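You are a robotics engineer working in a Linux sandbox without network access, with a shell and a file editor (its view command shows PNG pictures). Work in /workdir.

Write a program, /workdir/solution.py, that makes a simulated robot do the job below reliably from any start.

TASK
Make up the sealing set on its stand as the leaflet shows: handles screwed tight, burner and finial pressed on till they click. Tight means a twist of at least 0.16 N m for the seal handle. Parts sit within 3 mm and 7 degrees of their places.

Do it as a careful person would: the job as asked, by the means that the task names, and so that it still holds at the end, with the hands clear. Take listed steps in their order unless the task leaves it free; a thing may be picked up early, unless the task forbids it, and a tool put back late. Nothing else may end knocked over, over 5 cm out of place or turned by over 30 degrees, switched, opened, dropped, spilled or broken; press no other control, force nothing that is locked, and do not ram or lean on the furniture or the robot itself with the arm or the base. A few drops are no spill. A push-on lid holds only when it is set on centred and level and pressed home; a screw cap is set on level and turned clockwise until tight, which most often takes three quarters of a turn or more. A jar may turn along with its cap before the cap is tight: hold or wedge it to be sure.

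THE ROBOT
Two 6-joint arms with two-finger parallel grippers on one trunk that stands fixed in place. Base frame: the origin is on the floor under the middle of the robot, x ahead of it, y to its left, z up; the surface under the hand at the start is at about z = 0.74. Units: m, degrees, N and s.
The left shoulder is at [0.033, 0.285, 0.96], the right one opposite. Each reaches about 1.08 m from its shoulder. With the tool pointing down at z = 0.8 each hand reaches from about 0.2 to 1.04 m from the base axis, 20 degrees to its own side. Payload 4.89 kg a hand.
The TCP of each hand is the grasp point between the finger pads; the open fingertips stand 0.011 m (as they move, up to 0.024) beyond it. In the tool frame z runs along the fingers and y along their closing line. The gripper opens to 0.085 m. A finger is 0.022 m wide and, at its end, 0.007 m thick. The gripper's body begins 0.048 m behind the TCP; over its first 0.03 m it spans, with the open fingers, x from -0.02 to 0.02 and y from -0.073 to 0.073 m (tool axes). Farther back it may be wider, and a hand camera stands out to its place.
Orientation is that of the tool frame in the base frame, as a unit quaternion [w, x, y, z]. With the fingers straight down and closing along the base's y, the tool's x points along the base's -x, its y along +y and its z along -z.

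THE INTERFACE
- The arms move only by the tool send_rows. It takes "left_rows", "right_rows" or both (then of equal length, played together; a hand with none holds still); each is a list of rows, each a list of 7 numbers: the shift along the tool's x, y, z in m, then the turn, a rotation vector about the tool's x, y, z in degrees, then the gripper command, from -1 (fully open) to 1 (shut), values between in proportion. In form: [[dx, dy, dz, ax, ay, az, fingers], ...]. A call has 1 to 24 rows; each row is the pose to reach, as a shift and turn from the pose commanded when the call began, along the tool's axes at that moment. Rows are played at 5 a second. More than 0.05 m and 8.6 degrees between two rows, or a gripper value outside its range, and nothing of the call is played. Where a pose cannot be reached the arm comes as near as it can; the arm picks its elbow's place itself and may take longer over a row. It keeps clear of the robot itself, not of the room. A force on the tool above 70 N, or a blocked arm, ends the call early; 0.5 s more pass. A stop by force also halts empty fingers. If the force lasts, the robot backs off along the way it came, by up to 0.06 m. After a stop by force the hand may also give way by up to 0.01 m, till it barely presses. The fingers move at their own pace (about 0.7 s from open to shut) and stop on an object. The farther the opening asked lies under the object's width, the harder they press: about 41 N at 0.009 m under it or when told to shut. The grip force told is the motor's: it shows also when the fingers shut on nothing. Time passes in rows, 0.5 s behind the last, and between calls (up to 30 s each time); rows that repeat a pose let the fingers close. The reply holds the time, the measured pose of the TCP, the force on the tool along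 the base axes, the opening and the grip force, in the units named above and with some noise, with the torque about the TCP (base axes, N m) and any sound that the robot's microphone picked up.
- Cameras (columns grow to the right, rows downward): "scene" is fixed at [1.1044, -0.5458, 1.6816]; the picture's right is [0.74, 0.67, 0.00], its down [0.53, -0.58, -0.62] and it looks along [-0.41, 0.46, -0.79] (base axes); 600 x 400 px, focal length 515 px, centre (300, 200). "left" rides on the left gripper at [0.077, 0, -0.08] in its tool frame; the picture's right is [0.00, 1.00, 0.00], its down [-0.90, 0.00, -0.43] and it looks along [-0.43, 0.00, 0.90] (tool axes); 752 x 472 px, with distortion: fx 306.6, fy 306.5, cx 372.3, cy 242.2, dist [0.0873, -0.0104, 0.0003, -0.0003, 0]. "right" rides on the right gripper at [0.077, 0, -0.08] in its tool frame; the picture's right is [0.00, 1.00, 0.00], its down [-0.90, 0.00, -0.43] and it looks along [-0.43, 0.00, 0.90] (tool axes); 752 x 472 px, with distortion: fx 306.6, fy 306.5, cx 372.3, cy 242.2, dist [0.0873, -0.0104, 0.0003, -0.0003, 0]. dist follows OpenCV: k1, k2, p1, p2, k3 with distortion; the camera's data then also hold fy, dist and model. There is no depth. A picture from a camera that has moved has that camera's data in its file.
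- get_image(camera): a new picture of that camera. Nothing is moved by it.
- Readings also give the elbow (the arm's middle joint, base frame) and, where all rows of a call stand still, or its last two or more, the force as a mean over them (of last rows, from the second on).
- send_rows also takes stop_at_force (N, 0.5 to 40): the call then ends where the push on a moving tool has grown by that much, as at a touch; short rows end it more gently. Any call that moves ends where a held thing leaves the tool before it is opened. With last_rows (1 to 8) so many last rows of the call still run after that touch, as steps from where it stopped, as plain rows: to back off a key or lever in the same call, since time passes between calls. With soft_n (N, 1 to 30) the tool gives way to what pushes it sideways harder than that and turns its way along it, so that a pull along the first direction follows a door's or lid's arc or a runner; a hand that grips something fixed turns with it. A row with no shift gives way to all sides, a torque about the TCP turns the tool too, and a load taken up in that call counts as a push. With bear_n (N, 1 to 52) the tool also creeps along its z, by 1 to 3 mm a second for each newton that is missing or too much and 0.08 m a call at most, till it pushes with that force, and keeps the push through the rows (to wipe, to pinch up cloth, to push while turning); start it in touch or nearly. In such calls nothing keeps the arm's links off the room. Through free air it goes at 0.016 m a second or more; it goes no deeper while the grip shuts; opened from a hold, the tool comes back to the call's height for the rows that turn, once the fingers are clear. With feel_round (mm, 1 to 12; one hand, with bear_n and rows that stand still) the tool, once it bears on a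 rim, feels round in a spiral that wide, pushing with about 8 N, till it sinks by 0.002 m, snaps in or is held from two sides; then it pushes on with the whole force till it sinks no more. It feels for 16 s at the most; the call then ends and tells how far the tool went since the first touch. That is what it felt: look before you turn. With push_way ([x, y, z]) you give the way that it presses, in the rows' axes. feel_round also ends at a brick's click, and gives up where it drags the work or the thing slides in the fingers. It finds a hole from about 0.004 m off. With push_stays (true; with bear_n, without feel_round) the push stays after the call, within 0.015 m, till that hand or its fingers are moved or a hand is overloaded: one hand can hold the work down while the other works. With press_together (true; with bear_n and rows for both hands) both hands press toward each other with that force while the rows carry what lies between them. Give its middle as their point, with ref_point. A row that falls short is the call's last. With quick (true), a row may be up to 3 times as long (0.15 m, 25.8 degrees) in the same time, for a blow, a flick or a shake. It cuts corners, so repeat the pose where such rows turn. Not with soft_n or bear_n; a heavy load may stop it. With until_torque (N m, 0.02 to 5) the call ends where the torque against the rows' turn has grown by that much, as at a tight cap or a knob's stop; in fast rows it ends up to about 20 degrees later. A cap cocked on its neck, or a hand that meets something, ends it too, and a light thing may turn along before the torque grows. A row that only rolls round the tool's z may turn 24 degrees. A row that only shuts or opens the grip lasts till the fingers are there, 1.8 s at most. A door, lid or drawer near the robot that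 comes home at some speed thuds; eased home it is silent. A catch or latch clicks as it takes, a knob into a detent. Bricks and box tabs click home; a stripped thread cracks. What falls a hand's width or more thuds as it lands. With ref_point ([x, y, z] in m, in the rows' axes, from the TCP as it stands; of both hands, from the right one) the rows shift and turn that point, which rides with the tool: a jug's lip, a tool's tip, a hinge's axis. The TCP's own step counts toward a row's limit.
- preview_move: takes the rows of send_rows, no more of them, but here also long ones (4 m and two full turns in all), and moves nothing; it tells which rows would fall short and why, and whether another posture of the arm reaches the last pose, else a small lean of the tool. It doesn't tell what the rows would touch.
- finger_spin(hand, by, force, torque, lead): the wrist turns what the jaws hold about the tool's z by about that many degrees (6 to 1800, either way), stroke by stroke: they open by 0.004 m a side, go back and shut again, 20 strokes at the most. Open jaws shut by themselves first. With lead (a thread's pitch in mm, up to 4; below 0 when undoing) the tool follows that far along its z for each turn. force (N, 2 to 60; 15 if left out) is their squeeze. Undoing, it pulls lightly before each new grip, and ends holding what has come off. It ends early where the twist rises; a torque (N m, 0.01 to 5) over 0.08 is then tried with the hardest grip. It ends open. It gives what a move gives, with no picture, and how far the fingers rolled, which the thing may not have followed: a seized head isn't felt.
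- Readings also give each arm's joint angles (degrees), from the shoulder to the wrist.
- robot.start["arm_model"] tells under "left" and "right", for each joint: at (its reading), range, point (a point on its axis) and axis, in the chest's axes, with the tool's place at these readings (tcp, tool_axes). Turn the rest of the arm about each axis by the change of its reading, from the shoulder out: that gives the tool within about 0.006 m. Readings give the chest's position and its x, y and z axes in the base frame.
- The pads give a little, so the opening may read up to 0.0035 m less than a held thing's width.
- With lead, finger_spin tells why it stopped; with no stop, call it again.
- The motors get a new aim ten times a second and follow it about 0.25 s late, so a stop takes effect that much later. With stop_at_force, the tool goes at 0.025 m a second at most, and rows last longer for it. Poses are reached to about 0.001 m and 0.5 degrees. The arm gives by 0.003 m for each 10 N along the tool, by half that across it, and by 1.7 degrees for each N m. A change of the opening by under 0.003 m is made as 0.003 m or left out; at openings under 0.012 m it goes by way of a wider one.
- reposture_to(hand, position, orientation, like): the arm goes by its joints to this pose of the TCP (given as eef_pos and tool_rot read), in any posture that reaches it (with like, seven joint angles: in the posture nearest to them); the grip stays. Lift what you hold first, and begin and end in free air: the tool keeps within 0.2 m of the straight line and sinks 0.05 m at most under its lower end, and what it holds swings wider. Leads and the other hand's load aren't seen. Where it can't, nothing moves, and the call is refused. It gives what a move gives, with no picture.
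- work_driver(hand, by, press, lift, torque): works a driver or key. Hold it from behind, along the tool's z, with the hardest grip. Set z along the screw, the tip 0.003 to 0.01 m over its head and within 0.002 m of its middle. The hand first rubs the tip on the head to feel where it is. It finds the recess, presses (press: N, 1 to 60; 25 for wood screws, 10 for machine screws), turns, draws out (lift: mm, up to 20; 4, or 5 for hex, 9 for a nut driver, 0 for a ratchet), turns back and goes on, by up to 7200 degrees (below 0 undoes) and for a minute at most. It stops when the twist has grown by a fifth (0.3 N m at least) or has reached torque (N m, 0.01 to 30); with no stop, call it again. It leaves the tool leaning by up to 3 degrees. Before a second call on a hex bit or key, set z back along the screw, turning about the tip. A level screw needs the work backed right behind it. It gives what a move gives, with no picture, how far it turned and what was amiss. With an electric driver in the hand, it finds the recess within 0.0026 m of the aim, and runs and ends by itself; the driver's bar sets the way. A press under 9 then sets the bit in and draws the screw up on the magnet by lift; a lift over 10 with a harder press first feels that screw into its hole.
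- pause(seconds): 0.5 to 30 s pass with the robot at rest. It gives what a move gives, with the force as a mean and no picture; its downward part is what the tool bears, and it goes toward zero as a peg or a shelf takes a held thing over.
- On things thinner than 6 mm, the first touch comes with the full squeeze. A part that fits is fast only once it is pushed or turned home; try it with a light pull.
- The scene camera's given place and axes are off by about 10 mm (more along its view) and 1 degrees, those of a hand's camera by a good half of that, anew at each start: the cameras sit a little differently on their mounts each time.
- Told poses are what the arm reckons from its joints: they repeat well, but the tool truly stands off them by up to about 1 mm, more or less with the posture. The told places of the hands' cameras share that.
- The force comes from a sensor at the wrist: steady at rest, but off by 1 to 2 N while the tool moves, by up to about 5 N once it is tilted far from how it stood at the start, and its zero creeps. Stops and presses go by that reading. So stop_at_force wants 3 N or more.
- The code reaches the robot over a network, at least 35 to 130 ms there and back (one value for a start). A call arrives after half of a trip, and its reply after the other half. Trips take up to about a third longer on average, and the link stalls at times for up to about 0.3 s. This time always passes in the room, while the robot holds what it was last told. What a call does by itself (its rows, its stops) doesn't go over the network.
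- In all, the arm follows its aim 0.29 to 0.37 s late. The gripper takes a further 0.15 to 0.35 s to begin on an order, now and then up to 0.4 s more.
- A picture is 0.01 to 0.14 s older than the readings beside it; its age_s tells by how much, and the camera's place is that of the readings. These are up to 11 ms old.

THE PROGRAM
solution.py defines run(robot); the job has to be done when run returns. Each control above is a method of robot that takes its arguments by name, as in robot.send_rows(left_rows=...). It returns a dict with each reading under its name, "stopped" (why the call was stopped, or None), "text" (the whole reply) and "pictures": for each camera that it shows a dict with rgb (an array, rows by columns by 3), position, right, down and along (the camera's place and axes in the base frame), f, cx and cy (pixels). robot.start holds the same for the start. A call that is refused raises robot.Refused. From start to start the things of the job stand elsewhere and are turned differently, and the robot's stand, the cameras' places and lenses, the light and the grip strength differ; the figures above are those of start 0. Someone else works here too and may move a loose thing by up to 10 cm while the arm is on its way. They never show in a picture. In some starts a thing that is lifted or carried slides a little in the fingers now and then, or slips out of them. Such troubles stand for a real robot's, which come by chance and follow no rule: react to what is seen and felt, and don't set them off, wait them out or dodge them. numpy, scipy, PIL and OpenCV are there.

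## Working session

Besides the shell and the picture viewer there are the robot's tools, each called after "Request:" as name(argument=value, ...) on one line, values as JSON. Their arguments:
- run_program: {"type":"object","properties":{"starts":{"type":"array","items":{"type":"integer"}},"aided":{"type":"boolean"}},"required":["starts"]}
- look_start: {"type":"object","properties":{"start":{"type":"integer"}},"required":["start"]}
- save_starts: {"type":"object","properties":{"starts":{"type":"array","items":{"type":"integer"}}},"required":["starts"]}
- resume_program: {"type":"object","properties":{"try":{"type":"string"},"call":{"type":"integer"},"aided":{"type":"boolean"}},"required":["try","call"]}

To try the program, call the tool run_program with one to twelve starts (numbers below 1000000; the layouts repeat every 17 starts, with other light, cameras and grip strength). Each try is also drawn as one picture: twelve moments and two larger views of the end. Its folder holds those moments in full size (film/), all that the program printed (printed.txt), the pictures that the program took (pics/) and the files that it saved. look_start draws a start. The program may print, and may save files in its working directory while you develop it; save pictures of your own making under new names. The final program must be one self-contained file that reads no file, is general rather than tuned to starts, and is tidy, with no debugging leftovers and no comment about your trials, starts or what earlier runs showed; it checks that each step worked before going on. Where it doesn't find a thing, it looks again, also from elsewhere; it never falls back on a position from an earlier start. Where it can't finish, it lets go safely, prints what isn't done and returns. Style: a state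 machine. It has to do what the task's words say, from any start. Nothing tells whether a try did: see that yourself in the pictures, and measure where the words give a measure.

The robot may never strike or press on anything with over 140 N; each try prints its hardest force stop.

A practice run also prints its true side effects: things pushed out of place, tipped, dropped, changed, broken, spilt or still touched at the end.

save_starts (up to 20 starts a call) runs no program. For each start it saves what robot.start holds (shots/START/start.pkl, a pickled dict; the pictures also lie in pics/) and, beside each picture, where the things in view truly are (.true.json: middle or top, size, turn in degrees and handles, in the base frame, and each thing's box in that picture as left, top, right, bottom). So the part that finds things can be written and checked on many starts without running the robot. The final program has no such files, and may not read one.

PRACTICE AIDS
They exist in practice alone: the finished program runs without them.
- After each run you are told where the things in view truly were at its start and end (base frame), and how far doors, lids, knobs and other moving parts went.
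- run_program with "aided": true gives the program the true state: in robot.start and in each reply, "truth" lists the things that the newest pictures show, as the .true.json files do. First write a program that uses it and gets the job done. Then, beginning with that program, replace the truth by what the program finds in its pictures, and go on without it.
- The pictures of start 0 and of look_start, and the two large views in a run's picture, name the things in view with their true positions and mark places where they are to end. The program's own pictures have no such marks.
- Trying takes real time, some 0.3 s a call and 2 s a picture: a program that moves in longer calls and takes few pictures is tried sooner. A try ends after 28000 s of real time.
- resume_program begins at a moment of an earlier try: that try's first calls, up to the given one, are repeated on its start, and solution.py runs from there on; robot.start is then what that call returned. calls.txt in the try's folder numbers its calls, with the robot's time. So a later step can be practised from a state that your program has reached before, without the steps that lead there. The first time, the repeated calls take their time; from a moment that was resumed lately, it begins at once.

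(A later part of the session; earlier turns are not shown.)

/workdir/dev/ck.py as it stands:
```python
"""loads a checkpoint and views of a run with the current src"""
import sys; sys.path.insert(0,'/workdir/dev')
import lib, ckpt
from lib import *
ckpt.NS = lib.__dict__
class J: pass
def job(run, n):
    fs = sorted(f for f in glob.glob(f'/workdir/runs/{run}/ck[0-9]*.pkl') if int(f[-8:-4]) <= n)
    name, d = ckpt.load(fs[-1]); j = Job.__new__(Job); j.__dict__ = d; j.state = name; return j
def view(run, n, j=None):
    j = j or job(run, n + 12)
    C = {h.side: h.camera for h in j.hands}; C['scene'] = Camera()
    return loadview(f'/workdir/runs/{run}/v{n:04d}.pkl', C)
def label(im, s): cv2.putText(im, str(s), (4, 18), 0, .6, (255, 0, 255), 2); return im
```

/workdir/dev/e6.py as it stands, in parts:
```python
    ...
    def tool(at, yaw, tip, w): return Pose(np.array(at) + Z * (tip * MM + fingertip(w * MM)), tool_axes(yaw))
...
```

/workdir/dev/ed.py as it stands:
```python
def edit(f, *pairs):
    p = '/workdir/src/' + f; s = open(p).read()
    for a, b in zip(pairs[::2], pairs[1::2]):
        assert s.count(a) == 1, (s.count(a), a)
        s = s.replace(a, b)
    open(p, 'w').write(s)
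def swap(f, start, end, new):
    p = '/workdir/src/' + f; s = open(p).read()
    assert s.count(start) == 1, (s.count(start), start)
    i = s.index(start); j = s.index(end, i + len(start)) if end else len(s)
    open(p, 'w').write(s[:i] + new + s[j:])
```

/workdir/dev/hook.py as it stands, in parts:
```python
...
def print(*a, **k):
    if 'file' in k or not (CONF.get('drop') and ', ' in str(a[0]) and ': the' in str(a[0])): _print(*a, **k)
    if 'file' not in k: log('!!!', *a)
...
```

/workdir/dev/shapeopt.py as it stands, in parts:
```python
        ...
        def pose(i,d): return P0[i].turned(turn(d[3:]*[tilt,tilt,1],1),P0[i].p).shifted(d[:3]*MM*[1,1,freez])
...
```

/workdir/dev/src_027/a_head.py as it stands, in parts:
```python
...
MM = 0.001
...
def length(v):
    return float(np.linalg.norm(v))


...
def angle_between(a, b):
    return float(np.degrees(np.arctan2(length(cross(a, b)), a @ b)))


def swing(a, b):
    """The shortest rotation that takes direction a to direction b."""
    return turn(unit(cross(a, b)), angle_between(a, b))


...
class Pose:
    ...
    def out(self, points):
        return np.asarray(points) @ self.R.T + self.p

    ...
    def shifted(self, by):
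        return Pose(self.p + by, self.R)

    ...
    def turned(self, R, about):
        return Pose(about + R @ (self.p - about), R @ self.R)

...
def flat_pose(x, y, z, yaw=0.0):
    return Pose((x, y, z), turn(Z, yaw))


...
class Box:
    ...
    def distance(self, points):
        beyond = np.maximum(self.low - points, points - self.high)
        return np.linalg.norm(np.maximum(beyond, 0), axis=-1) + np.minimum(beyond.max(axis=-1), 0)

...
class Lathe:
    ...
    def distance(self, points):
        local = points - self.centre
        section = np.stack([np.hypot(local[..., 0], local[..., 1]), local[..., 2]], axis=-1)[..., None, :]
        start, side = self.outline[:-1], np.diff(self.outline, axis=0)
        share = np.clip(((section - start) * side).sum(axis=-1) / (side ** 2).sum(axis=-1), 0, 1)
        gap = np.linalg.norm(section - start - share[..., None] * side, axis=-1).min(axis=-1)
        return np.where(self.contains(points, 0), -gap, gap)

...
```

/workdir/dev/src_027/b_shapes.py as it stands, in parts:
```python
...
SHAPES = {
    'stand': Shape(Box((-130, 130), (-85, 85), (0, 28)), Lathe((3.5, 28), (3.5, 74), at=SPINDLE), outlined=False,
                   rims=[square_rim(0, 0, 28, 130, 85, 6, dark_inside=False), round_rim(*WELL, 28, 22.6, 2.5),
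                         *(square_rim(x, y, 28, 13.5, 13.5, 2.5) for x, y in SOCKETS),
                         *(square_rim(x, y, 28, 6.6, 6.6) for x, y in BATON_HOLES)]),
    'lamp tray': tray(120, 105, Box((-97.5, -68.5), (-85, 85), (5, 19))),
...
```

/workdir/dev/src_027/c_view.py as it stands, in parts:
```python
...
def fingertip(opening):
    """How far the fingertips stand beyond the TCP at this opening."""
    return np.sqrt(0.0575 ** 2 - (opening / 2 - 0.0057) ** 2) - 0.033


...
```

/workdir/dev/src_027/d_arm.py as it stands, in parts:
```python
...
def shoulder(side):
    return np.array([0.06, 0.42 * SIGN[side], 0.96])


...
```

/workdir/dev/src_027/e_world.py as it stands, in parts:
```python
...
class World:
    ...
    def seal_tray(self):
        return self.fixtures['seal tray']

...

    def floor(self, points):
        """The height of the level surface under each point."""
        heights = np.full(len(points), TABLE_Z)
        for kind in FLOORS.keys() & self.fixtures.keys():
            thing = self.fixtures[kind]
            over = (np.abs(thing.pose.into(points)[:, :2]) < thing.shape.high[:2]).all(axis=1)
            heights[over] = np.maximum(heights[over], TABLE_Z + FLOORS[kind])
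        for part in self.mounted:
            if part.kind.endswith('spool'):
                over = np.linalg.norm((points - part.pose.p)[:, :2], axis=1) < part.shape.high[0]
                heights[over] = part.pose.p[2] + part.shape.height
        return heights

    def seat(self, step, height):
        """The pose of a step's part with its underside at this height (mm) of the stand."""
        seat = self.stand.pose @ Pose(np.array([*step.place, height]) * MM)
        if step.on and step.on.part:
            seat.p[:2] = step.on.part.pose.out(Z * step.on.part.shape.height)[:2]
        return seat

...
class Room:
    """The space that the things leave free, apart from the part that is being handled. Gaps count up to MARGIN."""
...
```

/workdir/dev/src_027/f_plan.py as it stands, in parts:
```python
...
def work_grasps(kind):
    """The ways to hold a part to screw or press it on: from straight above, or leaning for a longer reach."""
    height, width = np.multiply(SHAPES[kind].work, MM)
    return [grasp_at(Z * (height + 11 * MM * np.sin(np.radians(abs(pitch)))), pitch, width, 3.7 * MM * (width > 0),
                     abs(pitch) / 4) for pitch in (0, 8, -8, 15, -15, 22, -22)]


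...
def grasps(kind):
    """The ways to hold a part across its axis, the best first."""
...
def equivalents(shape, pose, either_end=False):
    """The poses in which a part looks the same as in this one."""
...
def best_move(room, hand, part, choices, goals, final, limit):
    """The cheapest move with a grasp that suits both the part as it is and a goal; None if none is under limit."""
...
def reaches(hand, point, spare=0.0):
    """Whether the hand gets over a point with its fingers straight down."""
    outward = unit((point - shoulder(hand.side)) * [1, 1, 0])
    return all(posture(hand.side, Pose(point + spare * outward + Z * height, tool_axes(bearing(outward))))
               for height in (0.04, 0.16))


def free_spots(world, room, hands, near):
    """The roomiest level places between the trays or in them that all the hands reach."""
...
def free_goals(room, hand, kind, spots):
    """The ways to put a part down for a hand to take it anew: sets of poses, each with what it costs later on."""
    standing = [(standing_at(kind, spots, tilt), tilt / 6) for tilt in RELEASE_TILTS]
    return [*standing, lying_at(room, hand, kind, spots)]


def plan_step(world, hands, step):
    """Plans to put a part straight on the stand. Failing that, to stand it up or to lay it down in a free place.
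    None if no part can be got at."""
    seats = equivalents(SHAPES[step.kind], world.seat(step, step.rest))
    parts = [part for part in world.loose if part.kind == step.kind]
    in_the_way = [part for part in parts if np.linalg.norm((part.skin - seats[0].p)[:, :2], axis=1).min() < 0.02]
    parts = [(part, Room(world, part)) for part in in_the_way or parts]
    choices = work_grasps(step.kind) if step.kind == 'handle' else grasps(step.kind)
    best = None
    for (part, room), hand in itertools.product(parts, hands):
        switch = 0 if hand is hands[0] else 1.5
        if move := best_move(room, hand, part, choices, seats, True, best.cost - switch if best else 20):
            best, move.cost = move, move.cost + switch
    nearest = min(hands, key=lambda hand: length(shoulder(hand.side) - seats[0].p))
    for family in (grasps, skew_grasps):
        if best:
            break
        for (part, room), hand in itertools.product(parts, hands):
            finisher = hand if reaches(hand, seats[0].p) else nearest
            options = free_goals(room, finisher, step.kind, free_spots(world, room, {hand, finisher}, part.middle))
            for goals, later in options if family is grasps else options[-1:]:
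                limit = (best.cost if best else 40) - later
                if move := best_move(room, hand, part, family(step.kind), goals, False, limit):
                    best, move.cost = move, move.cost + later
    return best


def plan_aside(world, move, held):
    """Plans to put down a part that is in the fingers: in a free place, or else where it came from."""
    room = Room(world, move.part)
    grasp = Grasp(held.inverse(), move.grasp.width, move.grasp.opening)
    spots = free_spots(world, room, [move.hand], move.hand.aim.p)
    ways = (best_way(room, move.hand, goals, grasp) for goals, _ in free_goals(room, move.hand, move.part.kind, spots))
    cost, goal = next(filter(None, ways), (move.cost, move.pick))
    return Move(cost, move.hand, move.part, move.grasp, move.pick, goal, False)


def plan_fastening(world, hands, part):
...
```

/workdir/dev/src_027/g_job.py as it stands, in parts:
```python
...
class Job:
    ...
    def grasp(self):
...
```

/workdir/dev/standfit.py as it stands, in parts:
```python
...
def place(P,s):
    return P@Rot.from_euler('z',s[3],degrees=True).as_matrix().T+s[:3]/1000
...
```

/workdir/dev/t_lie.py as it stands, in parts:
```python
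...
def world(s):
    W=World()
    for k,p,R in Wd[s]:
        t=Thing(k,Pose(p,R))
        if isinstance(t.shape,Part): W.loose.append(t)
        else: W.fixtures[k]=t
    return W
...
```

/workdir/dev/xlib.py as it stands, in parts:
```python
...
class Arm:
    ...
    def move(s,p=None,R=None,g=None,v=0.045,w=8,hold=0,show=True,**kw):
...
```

View /workdir/dev/img/t.png

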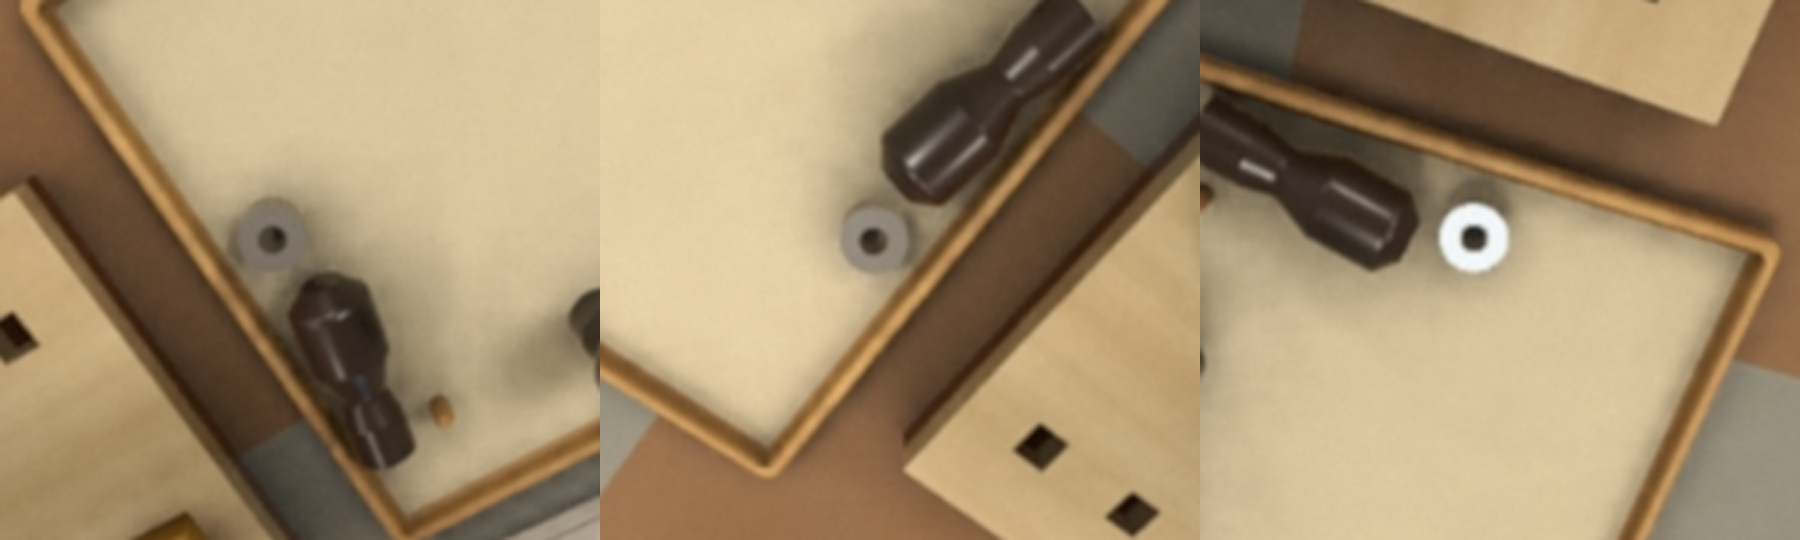

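```bash
cd /workdir/dev && cat t_mc.py; nproc; cat > e_tmp.py <<'EOF'
from ed import *
swap('f_plan.py','def plan_step(','def plan_aside(','''def plan_step(world, hands, step):
    """Plans to put a part straight on the stand, or else in a free place. If none can be got at even after a second
    look, plans to move a neighbour out of the way. None if that fails too."""
    seats = equivalents(SHAPES[step.kind], world.seat(step, step.rest))
    parts = [part for part in world.loose if part.kind == step.kind]
    in_the_way = [part for part in parts if np.linalg.norm((part.skin - seats[0].p)[:, :2], axis=1).min() < 0.02]
    parts = in_the_way or parts
    choices = work_grasps(step.kind) if step.kind == 'handle' else grasps(step.kind)
    best = None
    for part, hand in itertools.product(parts, hands):
        switch = 0 if hand is hands[0] else 1.5
        if move := best_move(Room(world, part), hand, part, choices, seats, True, best.cost - switch if best else 20):
            best, move.cost = move, move.cost + switch
    for family in (grasps, skew_grasps):
        best = best or plan_shift(world, hands, parts, family, seats[0].p)
    for part in filter(world.times_refuted, parts):
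        for neighbour in world.neighbours(part):
            best = best or plan_shift(world, hands, [neighbour], grasps, seats[0].p)
    return best


def plan_shift(world, hands, parts, family, seat):
    """The cheapest move, with a family of grasps, that stands one of the parts up or lays it down in a free place
    from which it can be taken to the seat."""
    nearest = min(hands, key=lambda hand: length(shoulder(hand.side) - seat))
    best = None
    for part, hand in itertools.product(parts, hands):
        room, finisher = Room(world, part), hand if reaches(hand, seat) else nearest
        options = free_goals(room, finisher, part.kind, free_spots(world, room, {hand, finisher}, part.middle))
        for goals, later in options if family is grasps else options[-1:]:
            limit = (best.cost if best else 40) - later
            if move := best_move(room, hand, part, family(part.kind), goals, False, limit):
                best, move.cost = move, move.cost + later
    return best


''')
edit('e_world.py','''    def floor(self, points):''','''    def neighbours(self, part):
        """The loose parts of other kinds that may keep the fingers from a part, the nearest first."""
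        gaps = [(other.distance(part.skin).min(), other) for other in self.loose if other.kind != part.kind]
        return [other for gap, other in sorted(gaps, key=lambda entry: entry[0]) if gap < 50 * MM]

    def floor(self, points):''')
EOF
python e_tmp.py; cat > t_tmp2.py <<'EOF'
from ck import *
import time
np.set_printoptions(precision=1,suppress=True,linewidth=200)
for d in ((0,0),(-1,0),(0,1),(-1.5,1.5),(-3,3),(-5,5)):
    j=job('025_start1605',136); w=j.world; st=next(s for s in w.steps if not s.done and not s.part)
    p=[t for t in w.loose if t.kind=='ferrule'][0]; p.pose=p.pose.shifted(np.r_[d,0]*MM); w.refuted.append(p); w.shunned=[]
    t=time.process_time(); m=plan_step(w,j.hands,st)
    print(st.name,d,'gaps',w.neighbours(p)[0].distance(p.skin).min()*1000,w.seal_tray.distance(p.skin).min()*1000,m and (m.part.kind,round(float(m.cost),1),m.final,m.goal.p*1000),round(time.process_time()-t))
EOF
python t_tmp2.py
```

```text
"""planner on parts dropped at random places: t_mc.py seed count [kind]"""
from t_lie import *
rng=np.random.default_rng(int(sys.argv[1])); out=[]
def staged(s,k):
    W=world(s)
    for st in W.steps[:k]:
        p=next(p for p in W.loose if p.kind==st.kind); W.loose.remove(p); p.pose=W.seat(st,st.home); st.part=p; st.done=True
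    return W
for it in range(int(sys.argv[2])):
    s=rng.choice(list(Wd)); k=rng.choice([i for i,st in enumerate(leaflet_steps()) if len(sys.argv)<4 or sys.argv[3] in st.kind]); W=staged(s,k); st=W.steps[k]
    same=[p for p in W.loose if p.kind==st.kind]; p=same[0]; W.loose=[o for o in W.loose if o is not p]
    for o in same[1:]: o.kind='other'
    src=p.middle; room=Room(W)
    for _ in range(200):
        u=rng.uniform(); at=src*u+(1-u)*W.seat(st,0).p+rng.normal(0,.04,3); at[2]=W.floor(at[None])[0]
        R=resting_poses(st.kind,'lying' if rng.uniform()<(0.97 if p.shape.height>40 else .7) else 'standing'); p.pose=R[rng.integers(len(R))].shifted(at)
        sk=p.skin
        if np.ptp(W.floor(sk))<1e-4 and all(o.distance(sk).min()>-.0003 for o in W.things() if length(o.middle-p.middle)<o.shape.size+p.shape.size): break
    W.loose.append(p); hands=[H('right'),H('left')]; row=[]; t0=time.time(); tilt=p.tilt
    high=room.cloud[room.cloud[:,2]>at[2]+.002]; near=cKDTree(high[:,:2]).query(p.skin[:,:2])[0].min()
    if os.environ.get('ONLY') and it+1!=int(os.environ['ONLY']): continue
    if os.environ.get('ONLY'): print(W.seal_tray.pose.into(p.middle)*1000,bearing(p.axis@W.seal_tray.pose.R),[(o.kind,W.seal_tray.pose.into(o.middle)*1000) for o in W.loose if length(o.middle-p.middle)<.07])
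    for n in range(5):
        m=plan_step(W,hands,st)
        if m is None: row.append('FAIL'); break
        if m.hand is not hands[0]: hands.reverse()
        row.append(f"{m.hand.side[0]}{m.cost:.0f}p{angle_between(m.grasp.tool.R[:,2],-Z):.0f}")
        p.pose=m.goal
        row[-1]+=('S' if any(m.grasp is g for g in skew_grasps(p.kind)) else '')+'>%.0f'%p.tilt
        if p.tilt<45: p.pose = p.pose.turned(swing(p.axis, Z), min(p.skin, key=lambda point: point[2]))
        if m.final: break
    else: row.append('LOOP')
    print(s,st.kind,'tilt %.0f floor %.0f near %.0f'%(tilt,(at[2]-TABLE_Z)*1000,near*1000),*row,'%.0fs'%(time.time()-t0),flush=True)
2
ferrule 3 (0, 0) gaps 6.590246651366887 10.874308031301364 ('ferrule', 16.4, True, array([689.4,  65.1, 779.2])) 7
ferrule 3 (-1, 0) gaps 5.597774265890926 10.851704973482853 ('ferrule', 12.1, True, array([689.4,  65.1, 779.2])) 6
ferrule 3 (0, 1) gaps 6.748774484360808 9.874563513048203 ('handle', 13.8, False, array([540.4, 119. , 750.7])) 58
ferrule 3 (-1.5, 1.5) gaps 5.362751864754823 9.340786667193846 ('handle', 13.8, False, array([540.4, 119. , 750.7])) 62
ferrule 3 (-3, 3) gaps 4.029564764876581 7.807265303086328 ('handle', 13.8, False, array([540.4, 119. , 750.7])) 62
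ferrule 3 (-5, 5) gaps 2.8791951690467195 5.762570150942961 ('handle', 13.8, False, array([540.4, 119. , 750.7])) 60
```

```bash
cd /workdir/dev; cat > t_corner.py <<'EOF'
"""t_corner.py kinds gaps : standing part in the far-right corner of the seal tray"""
from ck import *
import time
for kind in sys.argv[1].split(','):
  for g in map(float,sys.argv[2].split(',')):
    j=job('025_start1605',41); W=j.world; W.shunned=[]
    for st in W.steps:
        if st.kind==kind: break
        p=next(p for p in W.loose if p.kind==st.kind); W.loose.remove(p); p.pose=W.seat(st,st.home); st.part=p; st.done=True
    p=next(p for p in W.loose if p.kind==kind); W.loose=[p]; r=p.shape.high[0]/MM+g
    p.pose=W.seal_tray.pose@flat_pose((106-r)*MM,-(96-r)*MM,5*MM); t=time.process_time(); row=[]
    for n in range(4):
        m=plan_step(W,j.hands,st)
        if m is None: row.append('FAIL'); break
        row.append(f"{m.hand.side[0]}{m.cost:.0f} p{angle_between(m.grasp.tool.R[:,2],-Z):.0f} tip{np.round(m.grasp.tool.out(Z*fingertip(m.grasp.width))*1000)}"); p.pose=m.goal
        if p.tilt<45: p.pose = p.pose.turned(swing(p.axis, Z), min(p.skin, key=lambda point: point[2]))
        if m.final: break
    print(kind,g,*row,round(time.process_time()-t),'s',flush=True)
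EOF
(timeout 560 python t_corner.py ferrule 2,5,8,10,12 & timeout 560 python t_corner.py 'finial,green spool,burner,snuffer,die' 2,7; wait)
```

```text
finial 2.0 r13 p0 tip[-3.  0. 10.] 7 s
finial 7.0 r13 p0 tip[-3.  0. 10.] 7 s
ferrule 2.0 FAIL 18 s
green spool 2.0 r9 p0 tip[ 0.  0. 12.] 11 s
ferrule 5.0 FAIL 17 s
green spool 7.0 r9 p15 tip[ 0.  0. 10.] 11 s
burner 2.0 r8 p0 tip[ 0.  0. 16.] 3 s
ferrule 8.0 r21 p30 tip[ 6.  0. 10.] 3 s
burner 7.0 r8 p0 tip[ 0.  0. 16.] 3 s
ferrule 10.0 r13 p0 tip[-6.  0.  4.] 4 s
snuffer 2.0 r5 p0 tip[ 0.  0. 12.] 3 s
ferrule 12.0 r10 p0 tip[-6.  0.  6.] 3 s
snuffer 7.0 r5 p0 tip[ 0.  0. 12.] 4 s
die 2.0 r5 p0 tip[ 0.  0. 18.] 2 s
die 7.0 r5 p0 tip[ 0.  0. 18.] 1 s
```

```bash
cd /workdir && ls && ls dev && diff -r src dev/src_027; cat dev/build.sh; cat dev/conf.json
```

```text
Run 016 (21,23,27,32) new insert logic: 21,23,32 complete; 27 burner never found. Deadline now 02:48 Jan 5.
22:10 fixes: wood de-clipping; told camera mount varies in some starts (21,116) -> Camera.steadied; World.track multi-start (lying handles roll); fit_held end-weighted; Box rounded edges (baton r1.2).
dev/t_app.py (track on recorded approaches), t_h5.py (fit_held on recorded carries)
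Run 018 (44,28,26,116 OK; 33,20,22,24 calibration failed + 'arm stopped' loop in survey)
22:50 trace() normalises by View.level (no blur bias); calibrate match 70 mm; BLUR=0.85 env in dev/lib simulates blurry cameras; t_cal3.py, t_bench.py
Run 019 (33,20,24 OK; 22: dropped ferrule lay against tray wall, unplannable). Slip-outs in ~20% of starts -> working on drop recovery: skew grasps, tilted set-down, leaning search, forced-drop dev mode.
Added skew_grasps, RELEASE_TILTS, righting_grasps, leaning search (dev/src_019 = src before). conf.json {"drop": {kind: p}} = forced drops + skip failed steps (RESET TO {} for real tries). Run 020 = forced drops on 34,35,36,42.
Run 020 took 5 h real (cap dev runs!). Findings: stand z drift in refit_stand, see logs
05:00 Jan4: leaning handicap for small parts; hook caps at 2200 sim s; conf reset. Run 021 = normal dev run
Run 021 (29,30,37,39) all complete. Added sidestep in route. Tightness evidence: final twist 0.24-0.47, back-off resisted with >=0.18. Run 022 = dev on 1003..1014
Run 022 (1003-5,1007-14,1017) 12/12 complete, no side effects (dev build)
Run 023 = forced drops p~.35 on 8 starts (conf.json must be reset to {} afterwards); dev/src_022 = src of run 022
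Run 023 forced drops (47): 7/8 complete (1011 lost the finial; hook skips failed steps so "made up" is misleading); conf.json reset. stand moved 7 cm in 1003/1012 (check logs)
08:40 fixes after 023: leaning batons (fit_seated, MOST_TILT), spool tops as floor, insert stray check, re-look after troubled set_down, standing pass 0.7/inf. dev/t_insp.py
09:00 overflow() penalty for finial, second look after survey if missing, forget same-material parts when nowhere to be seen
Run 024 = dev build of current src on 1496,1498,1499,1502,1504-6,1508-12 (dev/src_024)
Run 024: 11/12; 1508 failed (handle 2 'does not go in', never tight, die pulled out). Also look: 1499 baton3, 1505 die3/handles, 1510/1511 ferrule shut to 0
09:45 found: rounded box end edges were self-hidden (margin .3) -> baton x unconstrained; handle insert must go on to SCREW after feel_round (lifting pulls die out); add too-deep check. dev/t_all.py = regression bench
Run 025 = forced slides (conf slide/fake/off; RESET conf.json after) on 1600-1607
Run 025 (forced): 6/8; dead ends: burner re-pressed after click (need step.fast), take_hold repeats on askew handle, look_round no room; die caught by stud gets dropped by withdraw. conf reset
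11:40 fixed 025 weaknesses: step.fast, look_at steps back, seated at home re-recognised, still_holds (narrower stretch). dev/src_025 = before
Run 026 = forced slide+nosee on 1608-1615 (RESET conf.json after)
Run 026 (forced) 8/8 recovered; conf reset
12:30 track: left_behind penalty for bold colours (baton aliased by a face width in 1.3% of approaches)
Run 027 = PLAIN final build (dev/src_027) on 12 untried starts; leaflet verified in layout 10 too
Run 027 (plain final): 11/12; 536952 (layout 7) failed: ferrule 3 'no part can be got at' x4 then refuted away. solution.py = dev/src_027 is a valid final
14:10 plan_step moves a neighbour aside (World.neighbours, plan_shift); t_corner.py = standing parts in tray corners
dev
pics
runs
shots
solution.py
src
start0
__pycache__
_all.py
b.sh
ba.py
bench0.pkl
bench1.pkl
build.sh
cal.pkl
cal2.pkl
ck.py
ckpt.py
col.pkl
conf.json
ds_held.py
e1.py
e2.py
e3.py
e4.py
e5.py
e6.py
e7.py
e_tmp.py
ed.py
fake.py
geo.py
hook.py
img
kin.py
lg.sh
lib.py
m1.py
o1.txt
o2.txt
rec.py
sh.sh
shapeopt.py
solution_027.py
src_019
src_022
src_024
src_025
src_027
standfit.py
t1.py
t2.py
t3.py
t_all.py
t_app.py
t_bat.py
t_bench.py
t_benchp.py
t_bias.py
t_cal.py
t_cal2.py
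t_cal3.py
t_chk.py
t_col.py
t_col2.py
t_corner.py
t_cost.py
t_find.py
t_fp.py
t_fs.py
t_h3.py
t_h4.py
t_h5.py
t_held.py
t_held2.py
t_insp.py
t_leaf.py
t_lie.py
t_lie2.py
t_m1.py
t_m2.py
t_m3.py
t_m4.py
t_m5.py
t_mc.py
t_plan.py
t_q.py
t_q2.py
t_q3.py
t_rep.py
t_search.py
t_shape.py
t_sv.py
t_tmp.py
t_tmp2.py
t_tray.py
t_tray2.py
t_tray3.py
t_world.py
t_x1.py
t_x2.py
t_x3.py
t_x4.py
unused.py
vs.py
worlds.pkl
xlib.py
diff -r src/e_world.py dev/src_027/e_world.py
37,41d36
<     def neighbours(self, part):
<         """The loose parts of other kinds that may keep the fingers from a part, the nearest first."""
<         gaps = [(other.distance(part.skin).min(), other) for other in self.loose if other.kind != part.kind]
<         return [other for gap, other in sorted(gaps, key=lambda entry: entry[0]) if gap < 50 * MM]
< 
diff -r src/f_plan.py dev/src_027/f_plan.py
251,252c251,252
<     """Plans to put a part straight on the stand, or else in a free place. If none can be got at even after a second
<     look, plans to move a neighbour out of the way. None if that fails too."""
---
>     """Plans to put a part straight on the stand. Failing that, to stand it up or to lay it down in a free place.
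>     None if no part can be got at."""
256c256
<     parts = in_the_way or parts
---
>     parts = [(part, Room(world, part)) for part in in_the_way or parts]
259c259
<     for part, hand in itertools.product(parts, hands):
---
>     for (part, room), hand in itertools.product(parts, hands):
261c261
<         if move := best_move(Room(world, part), hand, part, choices, seats, True, best.cost - switch if best else 20):
---
>         if move := best_move(room, hand, part, choices, seats, True, best.cost - switch if best else 20):
262a263
>     nearest = min(hands, key=lambda hand: length(shoulder(hand.side) - seats[0].p))
264,282c265,273
<         best = best or plan_shift(world, hands, parts, family, seats[0].p)
<     for part in filter(world.times_refuted, parts):
<         for neighbour in world.neighbours(part):
<             best = best or plan_shift(world, hands, [neighbour], grasps, seats[0].p)
<     return best
< 
< 
< def plan_shift(world, hands, parts, family, seat):
<     """The cheapest move, with a family of grasps, that stands one of the parts up or lays it down in a free place
<     from which it can be taken to the seat."""
<     nearest = min(hands, key=lambda hand: length(shoulder(hand.side) - seat))
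<     best = None
<     for part, hand in itertools.product(parts, hands):
<         room, finisher = Room(world, part), hand if reaches(hand, seat) else nearest
<         options = free_goals(room, finisher, part.kind, free_spots(world, room, {hand, finisher}, part.middle))
<         for goals, later in options if family is grasps else options[-1:]:
<             limit = (best.cost if best else 40) - later
<             if move := best_move(room, hand, part, family(part.kind), goals, False, limit):
<                 best, move.cost = move, move.cost + later
---
>         if best:
>             break
>         for (part, room), hand in itertools.product(parts, hands):
>             finisher = hand if reaches(hand, seats[0].p) else nearest
>             options = free_goals(room, finisher, step.kind, free_spots(world, room, {hand, finisher}, part.middle))
>             for goals, later in options if family is grasps else options[-1:]:
>                 limit = (best.cost if best else 40) - later
>                 if move := best_move(room, hand, part, family(step.kind), goals, False, limit):
>                     best, move.cost = move, move.cost + later
#!/bin/bash
# build.sh        -> dev build with logging;  build.sh final -> plain
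cd /workdir
if [ "$1" = final ]; then cat src/*.py > solution.py; else cat src/*.py dev/rec.py dev/hook.py > solution.py; fi
python -c "import ast;ast.parse(open('solution.py').read())" && wc -l solution.py
{}
```

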